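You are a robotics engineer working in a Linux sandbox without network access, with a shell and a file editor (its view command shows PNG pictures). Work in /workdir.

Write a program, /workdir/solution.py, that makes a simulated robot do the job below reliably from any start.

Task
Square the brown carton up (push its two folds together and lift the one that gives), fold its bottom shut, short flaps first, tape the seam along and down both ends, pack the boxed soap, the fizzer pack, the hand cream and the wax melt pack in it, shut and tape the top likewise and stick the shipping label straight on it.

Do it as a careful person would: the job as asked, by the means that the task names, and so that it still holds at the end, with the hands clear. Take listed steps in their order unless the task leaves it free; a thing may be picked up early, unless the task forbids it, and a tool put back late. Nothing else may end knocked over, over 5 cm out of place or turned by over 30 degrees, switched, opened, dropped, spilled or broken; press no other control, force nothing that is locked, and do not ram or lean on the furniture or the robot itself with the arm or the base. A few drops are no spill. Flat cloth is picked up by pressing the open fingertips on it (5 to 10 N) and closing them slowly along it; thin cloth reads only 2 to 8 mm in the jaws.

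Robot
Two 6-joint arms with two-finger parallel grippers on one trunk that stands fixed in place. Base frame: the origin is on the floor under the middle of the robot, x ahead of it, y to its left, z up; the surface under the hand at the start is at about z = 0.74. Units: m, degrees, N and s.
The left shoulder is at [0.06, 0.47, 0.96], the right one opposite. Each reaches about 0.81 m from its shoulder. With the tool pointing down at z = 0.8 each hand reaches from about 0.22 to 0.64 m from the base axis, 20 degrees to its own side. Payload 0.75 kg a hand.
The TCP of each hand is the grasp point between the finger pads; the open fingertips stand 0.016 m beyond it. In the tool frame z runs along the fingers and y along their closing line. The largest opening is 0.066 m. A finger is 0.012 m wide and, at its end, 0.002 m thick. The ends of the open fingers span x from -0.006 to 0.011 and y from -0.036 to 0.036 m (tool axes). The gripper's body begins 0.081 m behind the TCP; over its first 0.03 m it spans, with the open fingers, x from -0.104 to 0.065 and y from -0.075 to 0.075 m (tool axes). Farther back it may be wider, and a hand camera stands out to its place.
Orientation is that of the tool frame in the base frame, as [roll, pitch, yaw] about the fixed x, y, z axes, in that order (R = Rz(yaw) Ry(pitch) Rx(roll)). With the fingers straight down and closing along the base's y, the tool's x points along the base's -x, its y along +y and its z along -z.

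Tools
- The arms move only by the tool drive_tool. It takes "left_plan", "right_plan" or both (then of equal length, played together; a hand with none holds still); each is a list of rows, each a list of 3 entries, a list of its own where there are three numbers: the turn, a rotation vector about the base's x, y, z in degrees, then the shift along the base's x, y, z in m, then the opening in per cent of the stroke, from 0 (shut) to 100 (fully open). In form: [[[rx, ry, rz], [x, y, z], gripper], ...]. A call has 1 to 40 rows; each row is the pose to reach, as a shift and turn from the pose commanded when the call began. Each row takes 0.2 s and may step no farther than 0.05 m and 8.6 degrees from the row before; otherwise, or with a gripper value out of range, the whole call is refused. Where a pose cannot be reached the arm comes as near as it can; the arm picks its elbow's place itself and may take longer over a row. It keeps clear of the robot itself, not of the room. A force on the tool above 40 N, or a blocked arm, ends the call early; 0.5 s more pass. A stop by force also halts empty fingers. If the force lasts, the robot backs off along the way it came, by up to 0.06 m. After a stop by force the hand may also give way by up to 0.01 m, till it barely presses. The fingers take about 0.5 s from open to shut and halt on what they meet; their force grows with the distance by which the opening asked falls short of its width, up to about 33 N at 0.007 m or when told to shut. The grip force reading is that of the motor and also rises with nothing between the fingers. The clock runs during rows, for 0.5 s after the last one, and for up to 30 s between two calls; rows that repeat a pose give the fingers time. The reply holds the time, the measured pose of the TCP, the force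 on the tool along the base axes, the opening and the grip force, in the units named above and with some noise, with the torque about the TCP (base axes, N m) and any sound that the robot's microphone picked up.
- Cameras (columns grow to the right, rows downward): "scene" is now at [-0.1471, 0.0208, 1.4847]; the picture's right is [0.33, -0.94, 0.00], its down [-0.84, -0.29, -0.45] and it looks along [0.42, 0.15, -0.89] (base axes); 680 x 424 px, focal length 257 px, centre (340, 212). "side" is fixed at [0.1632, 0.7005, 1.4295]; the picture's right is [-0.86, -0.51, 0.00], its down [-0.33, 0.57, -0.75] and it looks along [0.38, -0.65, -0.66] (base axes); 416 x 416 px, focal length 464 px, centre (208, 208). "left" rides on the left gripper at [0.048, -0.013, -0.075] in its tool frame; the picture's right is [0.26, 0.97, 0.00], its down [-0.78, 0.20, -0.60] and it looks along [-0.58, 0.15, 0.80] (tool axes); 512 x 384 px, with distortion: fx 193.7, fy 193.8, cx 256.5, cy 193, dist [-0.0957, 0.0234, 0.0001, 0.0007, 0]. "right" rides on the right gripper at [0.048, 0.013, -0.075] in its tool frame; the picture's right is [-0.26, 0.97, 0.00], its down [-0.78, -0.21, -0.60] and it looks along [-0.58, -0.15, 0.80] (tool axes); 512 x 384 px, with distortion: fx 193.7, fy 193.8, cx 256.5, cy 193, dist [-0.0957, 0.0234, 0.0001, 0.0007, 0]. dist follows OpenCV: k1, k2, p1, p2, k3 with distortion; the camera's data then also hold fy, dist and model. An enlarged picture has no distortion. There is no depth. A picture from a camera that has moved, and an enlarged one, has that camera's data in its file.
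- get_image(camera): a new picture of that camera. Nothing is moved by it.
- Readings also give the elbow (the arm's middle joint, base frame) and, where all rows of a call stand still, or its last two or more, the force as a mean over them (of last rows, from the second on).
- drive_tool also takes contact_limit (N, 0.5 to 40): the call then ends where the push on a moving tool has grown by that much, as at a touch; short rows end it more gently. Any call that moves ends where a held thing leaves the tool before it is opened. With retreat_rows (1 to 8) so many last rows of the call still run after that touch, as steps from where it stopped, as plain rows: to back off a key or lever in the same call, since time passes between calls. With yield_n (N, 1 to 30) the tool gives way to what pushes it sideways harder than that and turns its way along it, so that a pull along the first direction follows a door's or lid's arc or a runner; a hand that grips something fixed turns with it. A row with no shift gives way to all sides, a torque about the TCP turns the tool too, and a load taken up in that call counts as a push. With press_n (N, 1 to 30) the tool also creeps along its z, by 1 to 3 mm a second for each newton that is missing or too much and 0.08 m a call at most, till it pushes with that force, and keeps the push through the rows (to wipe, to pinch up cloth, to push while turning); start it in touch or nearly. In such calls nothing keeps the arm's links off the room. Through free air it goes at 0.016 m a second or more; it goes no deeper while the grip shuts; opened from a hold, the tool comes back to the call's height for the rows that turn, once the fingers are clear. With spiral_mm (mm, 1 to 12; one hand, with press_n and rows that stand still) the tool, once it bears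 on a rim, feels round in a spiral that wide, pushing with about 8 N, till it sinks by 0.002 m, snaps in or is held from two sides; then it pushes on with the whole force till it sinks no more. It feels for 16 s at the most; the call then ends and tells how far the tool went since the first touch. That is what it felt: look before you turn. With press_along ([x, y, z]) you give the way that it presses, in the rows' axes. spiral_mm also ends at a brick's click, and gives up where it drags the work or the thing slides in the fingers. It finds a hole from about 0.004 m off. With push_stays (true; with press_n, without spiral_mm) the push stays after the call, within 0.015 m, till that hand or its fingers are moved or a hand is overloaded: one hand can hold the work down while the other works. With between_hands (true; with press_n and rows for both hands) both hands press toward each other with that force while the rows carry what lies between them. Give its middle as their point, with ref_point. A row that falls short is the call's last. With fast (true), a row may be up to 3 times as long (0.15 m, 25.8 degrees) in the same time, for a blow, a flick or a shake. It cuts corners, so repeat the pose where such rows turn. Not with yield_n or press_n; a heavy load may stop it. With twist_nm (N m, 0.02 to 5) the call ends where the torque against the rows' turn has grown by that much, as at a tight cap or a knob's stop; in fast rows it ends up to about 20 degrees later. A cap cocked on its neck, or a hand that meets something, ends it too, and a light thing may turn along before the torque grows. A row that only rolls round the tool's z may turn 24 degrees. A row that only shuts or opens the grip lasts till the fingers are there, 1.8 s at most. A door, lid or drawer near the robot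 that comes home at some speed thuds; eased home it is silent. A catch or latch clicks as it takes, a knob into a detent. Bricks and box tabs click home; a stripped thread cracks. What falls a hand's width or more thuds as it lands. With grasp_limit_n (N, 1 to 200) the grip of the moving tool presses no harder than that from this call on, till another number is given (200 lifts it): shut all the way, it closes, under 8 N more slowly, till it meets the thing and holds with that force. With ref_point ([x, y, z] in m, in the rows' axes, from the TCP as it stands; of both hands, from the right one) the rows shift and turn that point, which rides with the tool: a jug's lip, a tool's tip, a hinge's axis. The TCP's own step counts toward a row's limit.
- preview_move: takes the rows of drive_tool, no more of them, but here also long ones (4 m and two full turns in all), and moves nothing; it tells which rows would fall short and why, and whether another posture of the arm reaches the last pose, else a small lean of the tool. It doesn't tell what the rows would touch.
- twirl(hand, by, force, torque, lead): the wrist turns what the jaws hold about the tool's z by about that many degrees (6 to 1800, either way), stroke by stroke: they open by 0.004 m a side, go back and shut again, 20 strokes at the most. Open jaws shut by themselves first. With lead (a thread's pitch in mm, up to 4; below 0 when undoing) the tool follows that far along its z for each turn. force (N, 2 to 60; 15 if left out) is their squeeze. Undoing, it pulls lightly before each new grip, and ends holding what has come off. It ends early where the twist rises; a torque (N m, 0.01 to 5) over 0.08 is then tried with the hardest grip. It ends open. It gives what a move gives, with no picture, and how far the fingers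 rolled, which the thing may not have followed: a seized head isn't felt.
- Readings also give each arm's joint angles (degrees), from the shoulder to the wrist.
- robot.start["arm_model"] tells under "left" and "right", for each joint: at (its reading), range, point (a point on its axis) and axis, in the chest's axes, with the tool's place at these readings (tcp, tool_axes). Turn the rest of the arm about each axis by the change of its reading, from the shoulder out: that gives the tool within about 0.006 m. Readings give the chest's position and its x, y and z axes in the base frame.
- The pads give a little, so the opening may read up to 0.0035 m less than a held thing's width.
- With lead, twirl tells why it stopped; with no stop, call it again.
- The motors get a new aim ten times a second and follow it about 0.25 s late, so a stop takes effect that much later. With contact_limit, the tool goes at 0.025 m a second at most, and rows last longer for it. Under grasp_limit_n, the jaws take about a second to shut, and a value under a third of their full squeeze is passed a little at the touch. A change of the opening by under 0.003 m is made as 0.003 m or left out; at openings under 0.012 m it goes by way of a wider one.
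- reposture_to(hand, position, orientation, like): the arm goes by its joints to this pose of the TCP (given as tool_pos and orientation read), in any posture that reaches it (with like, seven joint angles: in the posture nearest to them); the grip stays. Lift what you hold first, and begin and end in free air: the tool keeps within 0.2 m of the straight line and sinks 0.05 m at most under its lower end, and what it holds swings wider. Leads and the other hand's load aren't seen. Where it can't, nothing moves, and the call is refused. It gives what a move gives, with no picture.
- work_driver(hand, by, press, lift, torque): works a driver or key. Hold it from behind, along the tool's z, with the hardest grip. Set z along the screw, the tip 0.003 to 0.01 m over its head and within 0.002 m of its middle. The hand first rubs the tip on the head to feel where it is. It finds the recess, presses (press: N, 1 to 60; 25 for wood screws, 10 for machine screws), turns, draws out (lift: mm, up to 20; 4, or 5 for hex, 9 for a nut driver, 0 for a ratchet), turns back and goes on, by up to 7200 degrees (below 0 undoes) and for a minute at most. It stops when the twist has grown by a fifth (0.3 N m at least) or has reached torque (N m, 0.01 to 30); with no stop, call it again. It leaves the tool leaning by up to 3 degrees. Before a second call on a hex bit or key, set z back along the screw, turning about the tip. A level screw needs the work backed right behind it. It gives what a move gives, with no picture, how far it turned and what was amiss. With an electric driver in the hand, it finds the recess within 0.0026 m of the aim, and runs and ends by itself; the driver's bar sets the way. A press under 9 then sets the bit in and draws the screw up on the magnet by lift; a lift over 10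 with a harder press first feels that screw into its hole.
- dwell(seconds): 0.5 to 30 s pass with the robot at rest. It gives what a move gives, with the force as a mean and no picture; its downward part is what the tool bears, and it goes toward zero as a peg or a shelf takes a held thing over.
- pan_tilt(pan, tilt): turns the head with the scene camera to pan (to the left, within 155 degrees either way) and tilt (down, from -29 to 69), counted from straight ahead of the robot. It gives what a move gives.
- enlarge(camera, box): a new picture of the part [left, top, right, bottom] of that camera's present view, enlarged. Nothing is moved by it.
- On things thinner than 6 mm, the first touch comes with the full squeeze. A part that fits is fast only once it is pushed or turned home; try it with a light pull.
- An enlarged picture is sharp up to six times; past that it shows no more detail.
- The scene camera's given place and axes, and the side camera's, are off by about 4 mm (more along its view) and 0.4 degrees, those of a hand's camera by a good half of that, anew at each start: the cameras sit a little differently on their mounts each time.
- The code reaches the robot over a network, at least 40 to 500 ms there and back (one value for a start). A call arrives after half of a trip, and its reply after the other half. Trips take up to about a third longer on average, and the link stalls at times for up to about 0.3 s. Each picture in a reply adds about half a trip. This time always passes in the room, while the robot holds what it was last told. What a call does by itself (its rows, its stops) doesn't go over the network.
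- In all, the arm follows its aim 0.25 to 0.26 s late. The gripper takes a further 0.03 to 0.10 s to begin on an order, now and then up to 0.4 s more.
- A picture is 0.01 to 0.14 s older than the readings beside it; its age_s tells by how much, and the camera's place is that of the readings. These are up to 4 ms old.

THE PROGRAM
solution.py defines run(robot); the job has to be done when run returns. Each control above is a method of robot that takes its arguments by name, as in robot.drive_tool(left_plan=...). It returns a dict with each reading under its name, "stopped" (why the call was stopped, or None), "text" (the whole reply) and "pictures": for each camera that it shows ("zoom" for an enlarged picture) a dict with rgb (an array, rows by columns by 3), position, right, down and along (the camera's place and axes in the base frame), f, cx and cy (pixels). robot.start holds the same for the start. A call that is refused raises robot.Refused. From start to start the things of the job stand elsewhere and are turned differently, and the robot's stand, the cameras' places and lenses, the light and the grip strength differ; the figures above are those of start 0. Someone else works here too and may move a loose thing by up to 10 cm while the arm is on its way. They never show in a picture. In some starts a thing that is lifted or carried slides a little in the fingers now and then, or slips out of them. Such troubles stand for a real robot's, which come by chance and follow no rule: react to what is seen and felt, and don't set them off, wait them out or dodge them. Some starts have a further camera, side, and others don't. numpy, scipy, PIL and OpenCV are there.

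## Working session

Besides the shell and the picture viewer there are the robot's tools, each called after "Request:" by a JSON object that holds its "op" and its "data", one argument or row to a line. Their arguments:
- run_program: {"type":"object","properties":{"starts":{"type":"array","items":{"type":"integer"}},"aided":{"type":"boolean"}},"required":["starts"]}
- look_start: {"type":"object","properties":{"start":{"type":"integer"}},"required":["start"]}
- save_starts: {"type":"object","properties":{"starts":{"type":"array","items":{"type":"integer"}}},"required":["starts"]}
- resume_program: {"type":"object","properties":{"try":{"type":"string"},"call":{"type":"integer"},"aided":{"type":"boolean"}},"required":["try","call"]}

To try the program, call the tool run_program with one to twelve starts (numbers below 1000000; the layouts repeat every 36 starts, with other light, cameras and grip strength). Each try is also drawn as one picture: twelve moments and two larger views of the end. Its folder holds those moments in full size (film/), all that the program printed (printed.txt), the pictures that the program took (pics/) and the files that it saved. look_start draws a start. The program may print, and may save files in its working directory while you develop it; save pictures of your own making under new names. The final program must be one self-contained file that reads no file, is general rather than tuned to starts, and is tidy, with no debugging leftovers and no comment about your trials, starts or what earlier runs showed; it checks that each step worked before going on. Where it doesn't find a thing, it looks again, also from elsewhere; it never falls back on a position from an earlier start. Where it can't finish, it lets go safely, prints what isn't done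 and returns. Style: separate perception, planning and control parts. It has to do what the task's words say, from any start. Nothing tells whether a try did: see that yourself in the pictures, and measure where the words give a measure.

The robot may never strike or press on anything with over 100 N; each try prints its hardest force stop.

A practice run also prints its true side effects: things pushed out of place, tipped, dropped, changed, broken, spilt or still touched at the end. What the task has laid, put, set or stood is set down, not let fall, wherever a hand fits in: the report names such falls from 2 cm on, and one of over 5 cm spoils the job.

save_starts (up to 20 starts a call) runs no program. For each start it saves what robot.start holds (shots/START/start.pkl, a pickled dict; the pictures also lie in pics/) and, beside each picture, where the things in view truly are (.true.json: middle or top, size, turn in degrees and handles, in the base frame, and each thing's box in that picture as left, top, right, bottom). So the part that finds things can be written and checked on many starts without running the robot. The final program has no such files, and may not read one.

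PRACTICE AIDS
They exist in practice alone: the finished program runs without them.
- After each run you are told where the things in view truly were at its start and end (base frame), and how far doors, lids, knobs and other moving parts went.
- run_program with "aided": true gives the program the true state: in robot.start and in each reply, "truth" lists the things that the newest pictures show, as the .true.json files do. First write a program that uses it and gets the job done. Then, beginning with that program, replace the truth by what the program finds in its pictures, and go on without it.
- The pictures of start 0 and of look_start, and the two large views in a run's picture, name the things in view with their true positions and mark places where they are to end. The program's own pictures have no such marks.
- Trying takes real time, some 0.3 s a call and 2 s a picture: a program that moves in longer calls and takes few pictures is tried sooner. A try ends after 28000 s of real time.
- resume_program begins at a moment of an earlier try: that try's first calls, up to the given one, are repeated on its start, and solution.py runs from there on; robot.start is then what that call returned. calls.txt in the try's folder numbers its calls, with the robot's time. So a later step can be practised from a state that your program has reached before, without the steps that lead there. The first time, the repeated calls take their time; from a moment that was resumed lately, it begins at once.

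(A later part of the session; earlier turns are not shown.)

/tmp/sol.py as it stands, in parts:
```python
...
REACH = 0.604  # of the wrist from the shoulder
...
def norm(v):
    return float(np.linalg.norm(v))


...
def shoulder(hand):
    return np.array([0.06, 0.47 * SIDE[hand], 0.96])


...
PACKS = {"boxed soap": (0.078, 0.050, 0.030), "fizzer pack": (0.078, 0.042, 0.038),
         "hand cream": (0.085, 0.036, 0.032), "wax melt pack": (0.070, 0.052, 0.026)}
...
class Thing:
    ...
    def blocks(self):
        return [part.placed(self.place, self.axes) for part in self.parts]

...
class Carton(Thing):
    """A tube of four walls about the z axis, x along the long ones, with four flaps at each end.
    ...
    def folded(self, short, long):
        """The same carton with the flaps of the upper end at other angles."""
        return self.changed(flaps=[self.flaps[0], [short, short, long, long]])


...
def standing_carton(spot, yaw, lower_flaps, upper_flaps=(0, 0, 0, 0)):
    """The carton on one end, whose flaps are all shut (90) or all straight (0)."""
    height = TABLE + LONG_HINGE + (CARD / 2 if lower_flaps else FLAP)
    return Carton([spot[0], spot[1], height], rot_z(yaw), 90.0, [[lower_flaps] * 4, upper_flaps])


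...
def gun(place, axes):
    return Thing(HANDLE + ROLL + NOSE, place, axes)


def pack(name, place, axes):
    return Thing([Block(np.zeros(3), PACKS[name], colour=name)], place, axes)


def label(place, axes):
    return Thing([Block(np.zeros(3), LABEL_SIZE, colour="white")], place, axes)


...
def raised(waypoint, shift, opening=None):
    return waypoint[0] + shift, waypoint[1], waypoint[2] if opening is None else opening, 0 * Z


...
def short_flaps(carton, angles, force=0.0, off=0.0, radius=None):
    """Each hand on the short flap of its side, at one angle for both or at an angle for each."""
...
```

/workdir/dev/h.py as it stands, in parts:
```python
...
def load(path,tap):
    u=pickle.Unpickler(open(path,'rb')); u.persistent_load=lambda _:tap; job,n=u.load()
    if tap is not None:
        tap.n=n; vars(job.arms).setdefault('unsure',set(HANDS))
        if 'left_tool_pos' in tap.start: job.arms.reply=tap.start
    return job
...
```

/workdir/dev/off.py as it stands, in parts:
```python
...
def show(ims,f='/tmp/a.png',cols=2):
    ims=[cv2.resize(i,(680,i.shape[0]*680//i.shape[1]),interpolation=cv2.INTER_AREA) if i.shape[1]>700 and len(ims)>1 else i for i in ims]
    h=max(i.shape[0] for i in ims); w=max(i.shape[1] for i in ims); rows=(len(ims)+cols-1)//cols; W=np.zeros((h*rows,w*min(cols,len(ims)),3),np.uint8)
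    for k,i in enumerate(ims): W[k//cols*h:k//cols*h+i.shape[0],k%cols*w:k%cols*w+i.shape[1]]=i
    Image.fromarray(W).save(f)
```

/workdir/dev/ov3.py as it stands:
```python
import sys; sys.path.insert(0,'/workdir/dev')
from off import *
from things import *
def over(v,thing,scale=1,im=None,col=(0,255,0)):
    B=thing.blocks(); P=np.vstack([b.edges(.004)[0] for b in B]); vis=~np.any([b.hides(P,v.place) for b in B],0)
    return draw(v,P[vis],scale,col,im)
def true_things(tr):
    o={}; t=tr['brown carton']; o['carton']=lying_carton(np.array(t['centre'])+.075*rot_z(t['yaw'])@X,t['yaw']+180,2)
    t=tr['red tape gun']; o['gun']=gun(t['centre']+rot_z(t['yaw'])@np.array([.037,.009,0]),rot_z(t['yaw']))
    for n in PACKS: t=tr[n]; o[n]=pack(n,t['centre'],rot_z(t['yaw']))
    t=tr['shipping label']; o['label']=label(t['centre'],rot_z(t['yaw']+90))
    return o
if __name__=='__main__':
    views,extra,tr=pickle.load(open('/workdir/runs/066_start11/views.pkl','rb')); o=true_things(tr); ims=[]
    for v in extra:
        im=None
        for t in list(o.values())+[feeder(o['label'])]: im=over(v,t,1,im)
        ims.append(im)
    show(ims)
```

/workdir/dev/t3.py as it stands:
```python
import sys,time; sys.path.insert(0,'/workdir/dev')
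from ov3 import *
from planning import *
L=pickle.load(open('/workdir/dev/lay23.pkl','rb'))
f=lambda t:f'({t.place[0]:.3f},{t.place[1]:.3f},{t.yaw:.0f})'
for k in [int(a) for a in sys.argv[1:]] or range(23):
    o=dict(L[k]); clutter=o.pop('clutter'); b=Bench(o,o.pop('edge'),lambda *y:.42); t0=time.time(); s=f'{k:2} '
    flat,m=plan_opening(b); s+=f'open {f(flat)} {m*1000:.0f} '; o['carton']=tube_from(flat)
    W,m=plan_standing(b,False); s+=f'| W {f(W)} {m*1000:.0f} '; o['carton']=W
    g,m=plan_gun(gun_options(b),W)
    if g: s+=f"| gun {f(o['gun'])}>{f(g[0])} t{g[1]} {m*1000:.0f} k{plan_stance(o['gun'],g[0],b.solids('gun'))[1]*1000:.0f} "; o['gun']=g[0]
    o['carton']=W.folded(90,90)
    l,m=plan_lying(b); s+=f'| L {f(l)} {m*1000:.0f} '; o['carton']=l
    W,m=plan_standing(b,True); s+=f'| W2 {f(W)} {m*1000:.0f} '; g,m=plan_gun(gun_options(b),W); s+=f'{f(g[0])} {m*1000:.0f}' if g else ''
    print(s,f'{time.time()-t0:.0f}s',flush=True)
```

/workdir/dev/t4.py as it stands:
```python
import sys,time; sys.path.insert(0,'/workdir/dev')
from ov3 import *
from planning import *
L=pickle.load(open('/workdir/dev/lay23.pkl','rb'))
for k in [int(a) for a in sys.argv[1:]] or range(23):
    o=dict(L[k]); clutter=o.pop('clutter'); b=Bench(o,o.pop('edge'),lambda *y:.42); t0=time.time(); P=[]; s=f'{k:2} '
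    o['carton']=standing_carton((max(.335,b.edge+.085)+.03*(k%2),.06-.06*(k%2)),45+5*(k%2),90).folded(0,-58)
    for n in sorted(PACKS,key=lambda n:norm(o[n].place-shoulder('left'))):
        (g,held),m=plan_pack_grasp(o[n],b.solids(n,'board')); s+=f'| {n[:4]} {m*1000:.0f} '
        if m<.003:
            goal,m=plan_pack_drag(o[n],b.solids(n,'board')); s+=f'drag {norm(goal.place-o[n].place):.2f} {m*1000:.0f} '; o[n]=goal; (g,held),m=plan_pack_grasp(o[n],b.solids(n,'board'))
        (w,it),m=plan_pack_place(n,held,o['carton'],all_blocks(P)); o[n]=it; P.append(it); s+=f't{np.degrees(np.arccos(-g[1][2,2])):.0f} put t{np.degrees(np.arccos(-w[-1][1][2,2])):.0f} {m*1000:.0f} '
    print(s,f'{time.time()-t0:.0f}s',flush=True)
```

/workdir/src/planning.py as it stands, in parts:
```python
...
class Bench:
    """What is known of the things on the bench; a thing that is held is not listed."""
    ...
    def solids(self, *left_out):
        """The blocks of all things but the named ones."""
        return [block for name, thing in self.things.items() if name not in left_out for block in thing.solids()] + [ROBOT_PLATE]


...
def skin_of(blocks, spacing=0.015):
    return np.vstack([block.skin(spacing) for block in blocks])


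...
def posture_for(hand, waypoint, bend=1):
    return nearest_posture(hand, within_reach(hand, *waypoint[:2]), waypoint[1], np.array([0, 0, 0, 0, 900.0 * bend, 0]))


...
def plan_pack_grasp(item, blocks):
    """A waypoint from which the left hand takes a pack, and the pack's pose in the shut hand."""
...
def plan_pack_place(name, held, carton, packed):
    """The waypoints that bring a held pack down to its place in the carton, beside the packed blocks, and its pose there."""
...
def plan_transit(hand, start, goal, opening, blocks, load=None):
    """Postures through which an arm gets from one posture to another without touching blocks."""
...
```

```bash
cd /workdir && cat > dev/mk36.py <<'E'
import sys; sys.path.insert(0,'/workdir/dev')
from ov3 import *
from planning import *
L=pickle.load(open('/workdir/dev/lay23.pkl','rb')); L={k:L[k] for k in range(23)}
for s in (33,34,35,59,60,61,62,63,64,65,66,67,32):
    try: T,edge,_=pickle.load(open(f'/tmp/b{s}.pkl','rb'))
    except Exception as e: print(s,e); continue
    o={n:pack(n,*T[n]) for n in PACKS}; o['gun']=gun(*T['gun']); o['label']=label(*T['label']); o['carton']=Carton(*T['carton'],2); o['edge']=edge; o['clutter']=None
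    L[s%36]=o
pickle.dump(L,open('/workdir/dev/lay36.pkl','wb'))
for k in sorted(L):
    o=L[k]; print(k,'edge %.3f'%o['edge'],*['%s %.3f,%.3f,%.0f'%(n[:4],*o[n].place[:2],o[n].yaw) for n in('carton','gun','label')],'packs %.3f,%.3f,%.0f'%(*np.mean([o[n].place for n in PACKS],0)[:2],o['boxed soap'].yaw))
E
timeout 200 python dev/smoke.py 104_start32; python dev/mk36.py; sed -i 's/lay23/lay36/; s/range(23)/range(36)/' dev/t3.py dev/t4.py; (python dev/t3.py 23 24 25 26 27 28 > /tmp/A.txt 2>&1 & python dev/t3.py 29 30 31 32 33 34 35 > /tmp/B.txt 2>&1; wait); cat /tmp/A.txt /tmp/B.txt
```

```text
104_start32 cart 0.400,-0.013,90 gun 0.660,-0.166,-101 labe 0.340,-0.270,2 boxe 0.557,0.235,-19 fizz 0.654,0.201,-19 hand 0.585,0.312,-18 wax  0.683,0.276,-19 edge 0.280
0 edge 0.240 cart 0.357,0.008,85 gun 0.692,-0.052,-93 labe 0.320,-0.256,-10 packs 0.523,0.300,-94
1 edge 0.232 cart 0.404,0.045,76 gun 0.668,-0.079,-103 labe 0.323,-0.207,-4 packs 0.486,0.358,-163
2 edge 0.236 cart 0.347,0.108,93 gun 0.618,-0.047,-77 labe 0.366,-0.224,2 packs 0.646,0.374,171
3 edge 0.228 cart 0.353,-0.060,90 gun 0.599,-0.217,-90 labe 0.333,-0.325,0 packs 0.610,0.258,77
4 edge 0.248 cart 0.343,0.027,101 gun 0.597,-0.152,-93 labe 0.338,-0.268,-5 packs 0.556,0.275,70
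5 edge 0.232 cart 0.353,-0.060,90 gun 0.580,-0.208,-96 labe 0.333,-0.325,0 packs 0.520,0.250,9
6 edge 0.236 cart 0.403,0.040,90 gun 0.644,-0.107,-90 labe 0.383,-0.225,0 packs 0.486,0.336,-7
7 edge 0.240 cart 0.289,0.113,111 gun 0.554,-0.082,-90 labe 0.358,-0.165,5 packs 0.510,0.376,104
8 edge 0.272 cart 0.403,0.090,90 gun 0.644,-0.062,-90 labe 0.383,-0.175,0 packs 0.647,0.263,-177
9 edge 0.266 cart 0.430,0.156,101 gun 0.707,-0.038,-85 labe 0.420,-0.164,7 packs 0.707,0.322,-98
10 edge 0.272 cart 0.406,-0.042,95 gun 0.669,-0.177,-90 labe 0.395,-0.325,13 packs 0.619,0.235,7
11 edge 0.246 cart 0.421,0.003,96 gun 0.638,-0.197,-102 labe 0.361,-0.267,-13 packs 0.621,0.219,121
12 edge 0.234 cart 0.423,0.013,69 gun 0.678,-0.163,-75 labe 0.344,-0.288,-2 packs 0.549,0.299,-2
13 edge 0.234 cart 0.344,0.107,95 gun 0.602,-0.022,-93 labe 0.413,-0.158,-13 packs 0.549,0.413,-15
14 edge 0.226 cart 0.353,-0.060,90 gun 0.601,-0.221,-87 labe 0.333,-0.325,0 packs 0.590,0.241,73
15 edge 0.226 cart 0.345,-0.059,90 gun 0.599,-0.202,-90 labe 0.333,-0.325,0 packs 0.598,0.227,-95
16 edge 0.230 cart 0.353,-0.059,90 gun 0.594,-0.212,-90 labe 0.333,-0.325,0 packs 0.555,0.268,-17
17 edge 0.240 cart 0.369,0.064,103 gun 0.627,-0.107,-93 labe 0.443,-0.273,-2 packs 0.552,0.292,-92
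18 edge 0.236 cart 0.353,-0.010,90 gun 0.597,-0.160,-90 labe 0.333,-0.275,0 packs 0.617,0.197,80
19 edge 0.224 cart 0.328,-0.060,106 gun 0.566,-0.123,-102 labe 0.360,-0.326,8 packs 0.428,0.272,168
20 edge 0.228 cart 0.356,-0.033,100 gun 0.625,-0.177,-72 labe 0.364,-0.313,-9 packs 0.556,0.229,-161
21 edge 0.236 cart 0.358,0.130,104 gun 0.609,-0.048,-105 labe 0.355,-0.187,0 packs 0.612,0.370,-13
22 edge 0.228 cart 0.309,-0.085,98 gun 0.555,-0.205,-87 labe 0.328,-0.334,0 packs 0.448,0.249,-31
23 edge 0.242 cart 0.437,0.105,124 gun 0.657,-0.089,-94 labe 0.469,-0.188,-2 packs 0.674,0.267,-80
24 edge 0.290 cart 0.413,-0.054,91 gun 0.745,-0.101,-80 labe 0.370,-0.332,-7 packs 0.608,0.251,30
25 edge 0.246 cart 0.377,0.016,102 gun 0.647,-0.103,-92 labe 0.356,-0.290,2 packs 0.573,0.296,-88
26 edge 0.238 cart 0.429,0.080,111 gun 0.649,-0.171,-108 labe 0.344,-0.261,-9 packs 0.649,0.267,-14
27 edge 0.238 cart 0.355,0.036,89 gun 0.604,-0.117,-90 labe 0.335,-0.230,-1 packs 0.598,0.266,90
28 edge 0.218 cart 0.255,-0.043,92 gun 0.577,-0.248,-76 labe 0.350,-0.312,8 packs 0.531,0.166,11
29 edge 0.280 cart 0.400,0.037,92 gun 0.679,-0.153,-91 labe 0.350,-0.270,10 packs 0.629,0.249,35
30 edge 0.240 cart 0.418,-0.014,75 gun 0.652,-0.212,-96 labe 0.381,-0.321,-10 packs 0.646,0.220,-75
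31 edge 0.242 cart 0.384,0.043,82 gun 0.628,-0.127,-94 labe 0.361,-0.288,7 packs 0.659,0.224,-75
32 edge 0.280 cart 0.400,-0.013,90 gun 0.660,-0.166,-101 labe 0.340,-0.270,2 packs 0.620,0.256,-19
33 edge 0.222 cart 0.359,0.094,98 gun 0.612,-0.081,-92 labe 0.358,-0.181,-1 packs 0.463,0.394,11
34 edge 0.232 cart 0.352,-0.064,90 gun 0.601,-0.214,-89 labe 0.333,-0.330,0 packs 0.602,0.208,1
35 edge 0.240 cart 0.354,0.041,90 gun 0.597,-0.110,-90 labe 0.332,-0.223,-0 packs 0.588,0.217,-73
23 open (0.330,0.073,90) 26 | W (0.335,0.030,45) 13 | gun (0.657,-0.089,-94)>(0.605,0.005,-70) t45 13 k9 | L (0.335,0.000,90) 15 | W2 (0.335,0.030,45) 15 (0.605,0.005,-70) 19 12s
24 open (0.360,-0.017,90) 13 | W (0.375,0.030,45) 0 | gun (0.745,-0.101,-80)>(0.630,0.005,-68) t45 0 k-58 | L (0.390,0.060,100) 12 | W2 (0.375,0.015,45) 7 (0.630,0.005,-68) 7 17s
25 open (0.330,0.020,90) 13 | W (0.335,0.030,45) 10 | gun (0.647,-0.103,-92)>(0.580,0.030,-68) t40 10 k10 | L (0.365,0.090,100) 13 | W2 (0.335,0.060,45) 11 (0.630,-0.020,-56) 11 17s
26 open (0.330,0.073,90) 19 | W (0.335,0.060,45) 9 | gun (0.649,-0.171,-108)>(0.605,0.005,-84) t30 9 k13 | L (0.365,0.060,100) 13 | W2 (0.335,0.045,45) 14 (0.580,0.030,-72) 14 14s
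27 open (0.330,0.080,90) 13 | W (0.335,0.015,45) 11 | gun (0.604,-0.117,-90)>(0.605,0.005,-66) t40 11 k12 | L (0.395,0.015,100) 14 | W2 (0.335,0.060,45) 11 (0.630,-0.020,-54) 11 27s
28 open (0.330,-0.017,97) -0 | W (0.335,0.015,45) 1 | gun (0.577,-0.248,-76)>(0.605,-0.045,-76) t40 1 k20 | L (0.395,-0.060,100) 7 | W2 (0.335,0.015,45) 4 (0.605,-0.045,-76) 4 23s
29 open (0.350,0.050,90) 13 | W (0.365,0.000,45) 8 | gun (0.679,-0.153,-91)>(0.605,-0.020,-79) t30 8 k13 | L (0.365,0.060,100) 13 | W2 (0.365,0.030,45) 7 (0.605,0.005,-79) 7 22s
30 open (0.330,-0.002,90) 14 | W (0.335,0.045,45) 13 | gun (0.652,-0.212,-96)>(0.605,0.005,-72) t45 13 k12 | L (0.395,0.015,100) 12 | W2 (0.335,0.045,45) 15 (0.605,0.005,-72) 15 10s
31 open (0.330,0.043,90) 20 | W (0.335,0.060,45) 13 | gun (0.628,-0.127,-94)>(0.605,0.005,-82) t40 13 k11 | L (0.380,0.045,100) 15 | W2 (0.335,0.060,45) 13 (0.605,0.005,-82) 13 7s
32 open (0.350,0.043,90) 13 | W (0.365,0.015,45) 13 | gun (0.660,-0.166,-101)>(0.605,0.005,-77) t30 13 k9 | L (0.380,0.045,100) 20 | W2 (0.365,0.015,45) 15 (0.605,0.005,-77) 18 13s
33 open (0.330,0.125,90) 5 | W (0.335,0.060,45) 13 | gun (0.612,-0.081,-92)>(0.605,0.005,-80) t45 13 k11 | L (0.335,0.135,100) 9 | W2 (0.335,0.060,45) 18 (0.605,0.005,-80) 19 12s
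34 open (0.330,-0.017,90) 13 | W (0.335,0.000,45) 7 | gun (0.601,-0.214,-89)>(0.580,0.005,-65) t50 7 k11 | L (0.350,0.045,100) 15 | W2 (0.335,0.000,45) 8 (0.580,0.005,-65) 10 31s
35 open (0.330,0.080,90) 8 | W (0.335,-0.015,45) 7 | gun (0.597,-0.110,-90)>(0.605,-0.020,-66) t30 7 k12 | L (0.395,0.015,100) 13 | W2 (0.335,0.060,45) 11 (0.630,-0.020,-54) 11 31s
```

```bash
cd /workdir && ls runs/106_start33; grep -n "KNOB_WIDTH\|HANDLE_END\|ROLLER =\|ROLLER," src/things.py | head; tail -45 runs/106_start33/calls.txt | awk '{printf "%s:%s:%s ",$1,$2,$4}'; echo; ls runs/106_start33/pics | grep png | tail -12 | tr '\n' ' '; echo; sed -n 175,250p runs/106_start64/calls.txt | awk '{printf "%s:%s:%s ",$1,$2,$4}'; echo;  ls runs/106_start64/pics | grep png | tail -62 | tr '\n' ' '
```

```text
calls.txt
film
film.png
pics
printed.txt
solution.py
15:ROLLER, ROLLER_RADIUS = np.array([0.104, -0.0613, 0.0]), 0.0125  # from the roll's middle; x runs to the gun's nose
16:HANDLE_END, HANDLE_Y, HUB_TOP, KNOB_WIDTH = -0.19, -0.0265, 0.0245, 0.028
171:HANDLE = [span((HANDLE_END, -0.06), (HANDLE_Y - 0.01, HANDLE_Y + 0.01), (-0.014, 0.014), colour="red")]
173:NOSE = [Block((0.075, -0.03, 0), (0.075, 0.001, 0.048), rot_z(-64), "tape"), cylinder(ROLLER, ROLLER_RADIUS, -0.025, 0.025)]
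289:848.9:drive_tool 290:850.4:drive_tool 291:851.8:drive_tool 292:853.6:drive_tool 293:855.1:drive_tool 294:857.6:drive_tool 295:860.0:drive_tool 296:861.5:drive_tool 297:863.3:drive_tool 298:863.8:enlarge 299:864.2:enlarge 300:866.2:drive_tool 301:867.7:drive_tool 302:869.0:drive_tool 303:871.4:drive_tool 304:872.9:drive_tool 305:874.9:drive_tool 306:876.4:drive_tool 307:877.7:drive_tool 308:880.1:drive_tool 309:881.7:drive_tool 310:882.2:enlarge 311:882.6:enlarge 312:884.6:drive_tool 313:886.1:drive_tool 314:887.5:drive_tool 315:889.8:drive_tool 316:891.3:drive_tool 317:893.1:drive_tool 318:894.6:drive_tool 319:895.9:drive_tool 320:898.2:drive_tool 321:899.8:drive_tool 322:900.3:enlarge 323:900.7:enlarge 324:902.5:drive_tool 325:904.0:drive_tool 326:905.4:drive_tool 327:907.7:drive_tool 328:909.3:drive_tool 329:911.5:drive_tool 330:913.1:drive_tool 331:914.4:drive_tool 332:916.8:drive_tool 333:918.3:drive_tool 
319_zoom.png 320_zoom.png 321_zoom.png 322_zoom.png 326_zoom.png 327_left.png 349_zoom.png 350_zoom.png 363_zoom.png 364_zoom.png 378_zoom.png 379_zoom.png 
175:456.8:drive_tool 176:458.9:drive_tool 177:459.0:enlarge 178:459.9:get_image 179:462.1:drive_tool 180:463.9:drive_tool 181:465.9:drive_tool 182:467.9:drive_tool 183:469.4:drive_tool 184:471.2:drive_tool 185:472.6:drive_tool 186:473.8:drive_tool 187:475.6:drive_tool 188:477.1:drive_tool 189:478.3:drive_tool 190:480.5:drive_tool 191:482.3:drive_tool 192:482.4:enlarge 193:482.6:get_image 194:490.7:drive_tool 195:499.0:drive_tool 196:499.1:enlarge 197:500.0:get_image 198:502.1:drive_tool 199:504.1:drive_tool 200:505.7:drive_tool 201:507.8:drive_tool 202:509.2:drive_tool 203:511.0:drive_tool 204:512.2:drive_tool 205:513.5:drive_tool 206:515.3:drive_tool 207:516.7:drive_tool 208:517.9:drive_tool 209:520.2:drive_tool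 210:522.0:drive_tool 211:522.1:enlarge 212:522.3:get_image 213:530.1:drive_tool 214:536.8:drive_tool 215:538.7:drive_tool 216:540.9:drive_tool 217:542.9:drive_tool 218:543.0:enlarge 219:543.2:get_image 220:547.6:drive_tool 221:550.9:drive_tool 222:555.5:drive_tool 223:556.9:drive_tool 224:559.6:drive_tool 225:561.2:drive_tool 226:562.7:drive_tool 227:566.5:drive_tool 228:568.7:drive_tool 229:574.4:drive_tool 230:575.3:reposture_to 231:576.8:drive_tool 232:577.6:reposture_to 233:577.7:enlarge 234:579.5:enlarge 235:579.7:enlarge 236:580.6:enlarge 237:582.2:enlarge 238:590.0:drive_tool 239:590.1:get_image 240:597.7:drive_tool 241:597.8:get_image 242:599.1:enlarge 243:599.4:enlarge 244:605.7:drive_tool 245:611.8:drive_tool 246:611.9:enlarge 247:612.5:enlarge 248:612.9:enlarge 249:613.8:enlarge 250:615.4:enlarge 
150_zoom.png 154_zoom.png 164_zoom.png 165_left.png 166_right.png 171_zoom.png 180_zoom.png 182_zoom.png 183_zoom.png 184_zoom.png 185_zoom.png 190_zoom.png 191_right.png 205_zoom.png 206_right.png 213_zoom.png 214_right.png 229_zoom.png 230_right.png 233_zoom.png 234_right.png 249_zoom.png 250_right.png 257_zoom.png 258_left.png 273_zoom.png 274_zoom.png 275_zoom.png 276_zoom.png 277_zoom.png 279_right.png 282_left.png 283_zoom.png 284_zoom.png 287_zoom.png 288_zoom.png 289_zoom.png 290_zoom.png 291_zoom.png 293_left.png 296_right.png 303_zoom.png 304_zoom.png 305_zoom.png 306_zoom.png 307_zoom.png 310_left.png 312_right.png 319_zoom.png 320_zoom.png 321_zoom.png 322_zoom.png 323_zoom.png 326_left.png 328_right.png 335_zoom.png 336_zoom.png 337_zoom.png 338_zoom.png 339_zoom.png 342_left.png 344_right.png 
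```

```bash
cd /workdir && cat dev/h.py; sed -n 1,30p dev/off.py; grep -n "def draw" -A22 dev/off.py
```

```text
"""dev harness: counts calls, keeps the truth, saves the job between steps"""
import sys,os,pickle,io,time,json
sys.path.insert(0,'/workdir/src'); sys.path.insert(0,'/workdir/dev')
import numpy as np
np.set_printoptions(precision=3, suppress=True, linewidth=200)
import worker,finding,fitting,planning
from worker import *
class Tap:
    def __init__(s,robot,n=0): s.r=robot; s.n=n; s.start=robot.start; s.Refused=robot.Refused; s.truth={}; s.fresh={}; s.note(robot.start); s.log=open('dev.log','a')
    def note(s,r):
        s.fresh={t['name']:t for t in r.get('truth') or []}; s.truth.update(s.fresh)
    def say(s,*a): print(f'[{s.n}]',*a,file=s.log,flush=True)
    def __getattr__(s,k):
        if k.startswith('__'): raise AttributeError(k)
        def f(**kw):
            s.n+=1; r=getattr(s.r,k)(**kw); s.note(r)
            if k not in('enlarge','get_image'):
                odd=[l[:260] for l in r['text'].split('\n') if l and not l.startswith(('clock','left_','right_','chest','head','left joints','right joints','stops so far'))]
                if odd: s.say(k,odd)
            return r
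        return f
class P(pickle.Pickler):
    def persistent_id(s,o): return 'robot' if isinstance(o,Tap) else None
def save(job,name):
    with open(name+'.pkl','wb') as f: P(f).dump((job,job.robot.n))
    job.robot.say('SAVED',name)
def load(path,tap):
    u=pickle.Unpickler(open(path,'rb')); u.persistent_load=lambda _:tap; job,n=u.load()
    if tap is not None:
        tap.n=n; vars(job.arms).setdefault('unsure',set(HANDS))
        if 'left_tool_pos' in tap.start: job.arms.reply=tap.start
    return job
def fmt(t): return f'({t.place[0]:.3f},{t.place[1]:.3f},{t.place[2]:.3f} y{t.yaw:.1f})'+(f' sh{t.shear:.0f} fl{t.flaps[1].round().astype(int).tolist()}' if isinstance(t,Carton) else '') if isinstance(t,Thing) else str(t)
def true_state(tap,name):
    T=tap.fresh
    if name=='carton':
        o=[f"{T['brown carton']['centre']} y{T['brown carton']['yaw']} t{T['brown carton']['tilt']}"] if 'brown carton' in T else []
        return ' '.join(o+sorted(''.join(w[:1] if i else w[:2] for i,w in enumerate(n.split()[2:]))+f"={t['now']:.0f}" for n,t in T.items() if 'now' in t and abs(t['now'])>.5 and 'back wall' not in n))
    t=T.get({'gun':'red tape gun','label':'shipping label'}.get(name,name))
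    if not t: return ''
    c=np.array(t['centre'])+(rot_z(t['yaw'])@np.array([.037,.009,0]) if name=='gun' else 0)
    return f"{c} y{t['yaw']} t{t['tilt']}"
def instrument(tap):
    bf=finding.best_fit
    def best_fit(fits,least):
        r=bf(fits,least); tap.say('  fit',np.round(sorted([f[1] for f in fits])[::-1][:3],2),fmt(r)); return r
    ch=worker.checked
    def checked(plan,what,*a):
        o=plan[0]; tap.say('  plan',what,round(plan[1]*1000),fmt(o) if isinstance(o,Thing) else ''); return ch(plan,what,*a)
    pt=planning.plan_transit
    def plan_transit(hand,*a):
        r=pt(hand,*a)
        if r[1]<0 or len(r[0])>1: tap.say('  transit',hand,len(r[0]),round(r[1]*1000))
        return r
    for m in list(sys.modules.values()):
        if getattr(m,'__file__','') and '/workdir/src' in str(m.__file__):
            for k,v in(('best_fit',best_fit),('checked',checked),('plan_transit',plan_transit)):
                if hasattr(m,k): setattr(m,k,v)
    pl=Arms.play; trace=open('trace.log','a')
    def play(s,paths,*a,**k):
        r=pl(s,paths,*a,**k); mm=lambda v:str((np.array(v)*1000).round(1).tolist()).replace(' ','')
        print(f'[{tap.n}]',*[f"{h[0].upper()} p{mm(s.pose(h)[0])} lag{mm(s.aimed(h)[0]-s.pose(h)[0])} push{s.push[h].round().astype(int).tolist()} F{s.force(h).round().astype(int).tolist()} w{s.width(h)*1000:.0f}".replace(', ',',') for h in paths],'|',true_state(tap,'carton'),file=trace,flush=True); return r
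    Arms.play=play
    si=Worker.sight; os.makedirs('sg',exist_ok=True)
    def sight(s,view):
        r=si(s,view); v=copy.copy(view); v.rgb=cv2.imencode('.png',view.rgb)[1]
        pickle.dump((v,s.cast[view.camera],r.screens,dict(s.things),dict(s.held),{h:s.arms.pose(h) for h in HANDS},dict(tap.truth),list(tap.fresh)),open(f'sg/{tap.n}.pkl','wb')); return r
    Worker.sight=sight
    tr=Worker.track
    def track(s,name,*h):
        r=tr(s,name,*h); tap.say(' track',name,f'{r*1000:.0f}',fmt(s.things[name]),'| true',true_state(tap,name)); return r
    Worker.track=track
    ck=Worker.check_hold
    def check_hold(s,hand,*a,**k):
        r=ck(s,hand,*a,**k); tap.say(' hold',s.held[hand][0],f'{r*1000:.0f}'); return r
    Worker.check_hold=check_hold
    sk=Worker.seek
    def seek(s,name,*a,**k):
        r=sk(s,name,*a,**k); tap.say(' seek',name,fmt(r),'| true',true_state(tap,name)); return r
    Worker.seek=seek
import traceback
def drive(robot,folder=None,first=0,last=99):
    """run steps first..last-1; with folder, resume from its state after step first-1"""
    import job as J
    tap=Tap(robot); instrument(tap)
    job=load(f'/workdir/runs/{folder}/s{first}.pkl',tap) if folder else J.Job(tap)
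    if folder:
        for k,v in dict(attempt=0).items(): vars(job).setdefault(k,v)
    if folder and 'left_tool_pos' not in tap.start: job.wait(.5)
    for i,(name,step) in list(enumerate(job.steps()))[first:last]:
        tap.say('==',i,name)
        try: ok=job.carry_out(name,step)
        except Exception as e:
            print('CRASH',traceback.format_exc(limit=-4)); ok=False
        if not ok: print('FAILED',i,name,'call',tap.n); tap.say('FAILED'); save(job,'failed'); return
        save(job,f's{i+1}')
    print('done',tap.n)
"""offline access to saved pictures with a run's calibration"""
from st import *
import json
from PIL import Image
class Off:
    def __init__(s,pk):
        st,err,mount,whole=pickle.load(open('/workdir/runs/'+pk,'rb'))
        a=XA.__new__(XA); a.__dict__.update(st); c=Cameras.__new__(Cameras); c.arms,c.error,c.mount,c.whole=a,err,mount,whole; s.c=c; s.a=a
    def view(s,f,cam=None,bend=1):
        if not f.startswith('/'): f='/workdir/runs/'+f
        p=json.load(open(f[:-4]+'.json')); p['rgb']=np.array(Image.open(f).convert('RGB'))
        cam=cam or ('left' if 'left' in f else 'right' if 'right' in f else 'scene'); v=View(cam,p)
        if cam in HANDS:
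            offset,axes=s.c.mount[cam]; R=v.axes@axes.T; v.joints=postures(cam,v.place-R@offset,R)[0 if bend>0 else 1]
        return s.c.locate(v)
def draw(v,P,scale=2,col=(0,255,0),im=None):
    if im is None: im=cv2.resize(v.rgb,None,fx=scale,fy=scale,interpolation=cv2.INTER_CUBIC)
    for u in v.project(np.reshape(P,(-1,3))):
        if np.abs(u).max()<5000: cv2.circle(im,tuple((u*scale*4).round().astype(int)),4,col,-1,cv2.LINE_AA,2)
    return im
def show(ims,f='/tmp/a.png',cols=2):
    ims=[cv2.resize(i,(680,i.shape[0]*680//i.shape[1]),interpolation=cv2.INTER_AREA) if i.shape[1]>700 and len(ims)>1 else i for i in ims]
    h=max(i.shape[0] for i in ims); w=max(i.shape[1] for i in ims); rows=(len(ims)+cols-1)//cols; W=np.zeros((h*rows,w*min(cols,len(ims)),3),np.uint8)
    for k,i in enumerate(ims): W[k//cols*h:k//cols*h+i.shape[0],k%cols*w:k%cols*w+i.shape[1]]=i
    Image.fromarray(W).save(f)
16:def draw(v,P,scale=2,col=(0,255,0),im=None):
17-    if im is None: im=cv2.resize(v.rgb,None,fx=scale,fy=scale,interpolation=cv2.INTER_CUBIC)
18-    for u in v.project(np.reshape(P,(-1,3))):
19-        if np.abs(u).max()<5000: cv2.circle(im,tuple((u*scale*4).round().astype(int)),4,col,-1,cv2.LINE_AA,2)
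20-    return im
21-def show(ims,f='/tmp/a.png',cols=2):
22-    ims=[cv2.resize(i,(680,i.shape[0]*680//i.shape[1]),interpolation=cv2.INTER_AREA) if i.shape[1]>700 and len(ims)>1 else i for i in ims]
23-    h=max(i.shape[0] for i in ims); w=max(i.shape[1] for i in ims); rows=(len(ims)+cols-1)//cols; W=np.zeros((h*rows,w*min(cols,len(ims)),3),np.uint8)
24-    for k,i in enumerate(ims): W[k//cols*h:k//cols*h+i.shape[0],k%cols*w:k%cols*w+i.shape[1]]=i
25-    Image.fromarray(W).save(f)
```

```bash
cd /workdir && dev/p <<'E'
from PIL import Image
d='/workdir/runs/106_start64/pics/'
ims=[cv2.resize(np.array(Image.open(d+f+'.png').convert('RGB')),(440,330),interpolation=cv2.INTER_AREA) for f in ('185_zoom','205_zoom','229_zoom','249_zoom','257_zoom','258_left','273_zoom','279_right','282_left','283_zoom','293_left','296_right')]
show(ims,cols=3)
E
```

```text
(no output)
```

View /tmp/a.png

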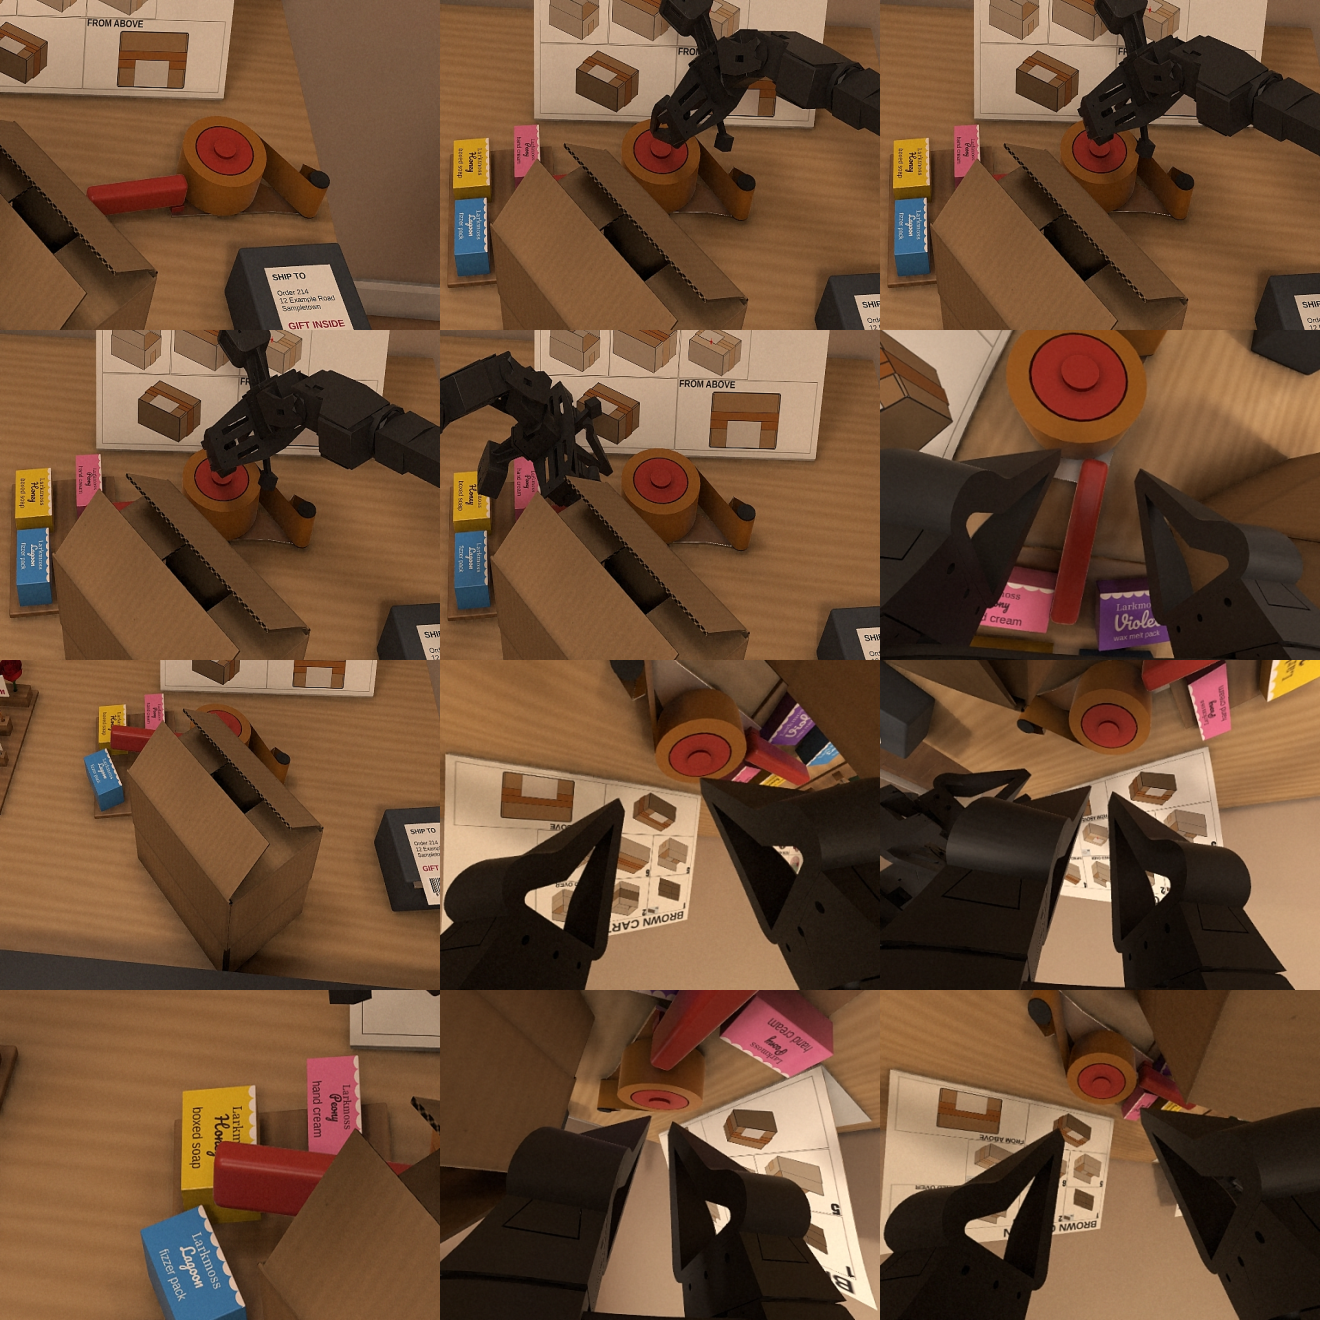

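```bash
cd /workdir && sed -n 268,298p runs/106_start33/calls.txt | awk '{printf "%s:%s:%s ",$1,$2,$4}'; echo; dev/p <<'E'
from planning import *
L=pickle.load(open('/workdir/dev/lay36.pkl','rb'))
o=dict(L[33]); o.pop('clutter'); b=Bench(o,o.pop('edge'),lambda *y:.46)
o['carton']=standing_carton((.33,.063),48,90).folded(0,-58)
n='hand cream'
(g,held),m=plan_pack_grasp(o[n],b.solids(n,'board')); print(m,g[1][:,2],g[1][:,0])
q0=posture_for('left',raised(g,.05*Z)); print(q0)
(w,it),m=plan_pack_place(n,held,o['carton'],[]); q1=posture_for('left',w[0]); print(q1,m)
o.pop(n)
print(plan_transit('left',q0,q1,0,b.solids(),skin_of(held.blocks(),.025)))
print('---65')
for c in (standing_carton((.381,-.009),42,0),standing_carton((.365,0),45,0),standing_carton((.365,0.03),45,0),standing_carton((.335,0.015),45,0),standing_carton((.335,0.06),45,0)):
  print(c.place,[ (a,round(1000*(REACH-norm(w[0]-.2*w[1][:,2]-shoulder('left'))))) for a,w in [(a,short_flaps(c,a)['left']) for a in (0,40,90,120,145,155)]+[('o',short_flaps(c,75,off=.06)['left']),('o2',short_flaps(c,20,0,.06,.12)['left']),('h',short_flaps(c,0,0,.04,.11)['left'])]])
E
```

```text
268:796.9:drive_tool 269:800.6:dwell 270:807.0:drive_tool 271:813.1:drive_tool 272:813.3:enlarge 273:816.3:enlarge 274:816.7:enlarge 275:817.9:enlarge 276:824.0:drive_tool 277:825.5:reposture_to 278:827.7:drive_tool 279:827.9:enlarge 280:828.2:get_image 281:830.2:drive_tool 282:832.3:drive_tool 283:834.2:drive_tool 284:837.3:drive_tool 285:839.5:drive_tool 286:842.2:drive_tool 287:843.8:drive_tool 288:846.5:drive_tool 289:848.9:drive_tool 290:850.4:drive_tool 291:851.8:drive_tool 292:853.6:drive_tool 293:855.1:drive_tool 294:857.6:drive_tool 295:860.0:drive_tool 296:861.5:drive_tool 297:863.3:drive_tool 298:863.8:enlarge 
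0.00812825846079297 [ 0.5637  0.1061 -0.8192] [-0.805  -0.1515 -0.5736]
[ 16.838    4.4865 145.8757  82.0154 -15.5093 -58.6278]
[ 67.0514  26.6323  72.4523 -34.0026  82.188  124.5091] 0.0067664429545203145
([array([ 16.838 , -11.5135, 145.8757,  82.0154, -15.5093, -58.6278]), array([ 67.0514,  10.6323,  72.4523, -34.0026,  82.188 , 124.5091]), array([ 67.0514,  26.6323,  72.4523, -34.0026,  82.188 , 124.5091])], np.float64(0.025886034519859047))
---65
[ 0.381 -0.009  0.866] [(0, -22), (40, -1), (90, 26), (120, 32), (145, 37), (155, 39), ('o', -2), ('o2', -50), ('h', -51)]
[0.365 0.    0.866] [(0, 6), (40, 24), (90, 51), (120, 57), (145, 60), (155, 61), ('o', 23), ('o2', -23), ('h', -22)]
[0.365 0.03  0.866] [(0, 21), (40, 42), (90, 70), (120, 76), (145, 81), (155, 82), ('o', 40), ('o2', -9), ('h', -9)]
[0.335 0.015 0.866] [(0, 37), (40, 55), (90, 82), (120, 88), (145, 91), (155, 91), ('o', 53), ('o2', 7), ('h', 8)]
[0.335 0.06  0.866] [(0, 60), (40, 81), (90, 110), (120, 116), (145, 122), (155, 123), ('o', 78), ('o2', 28), ('h', 28)]
```

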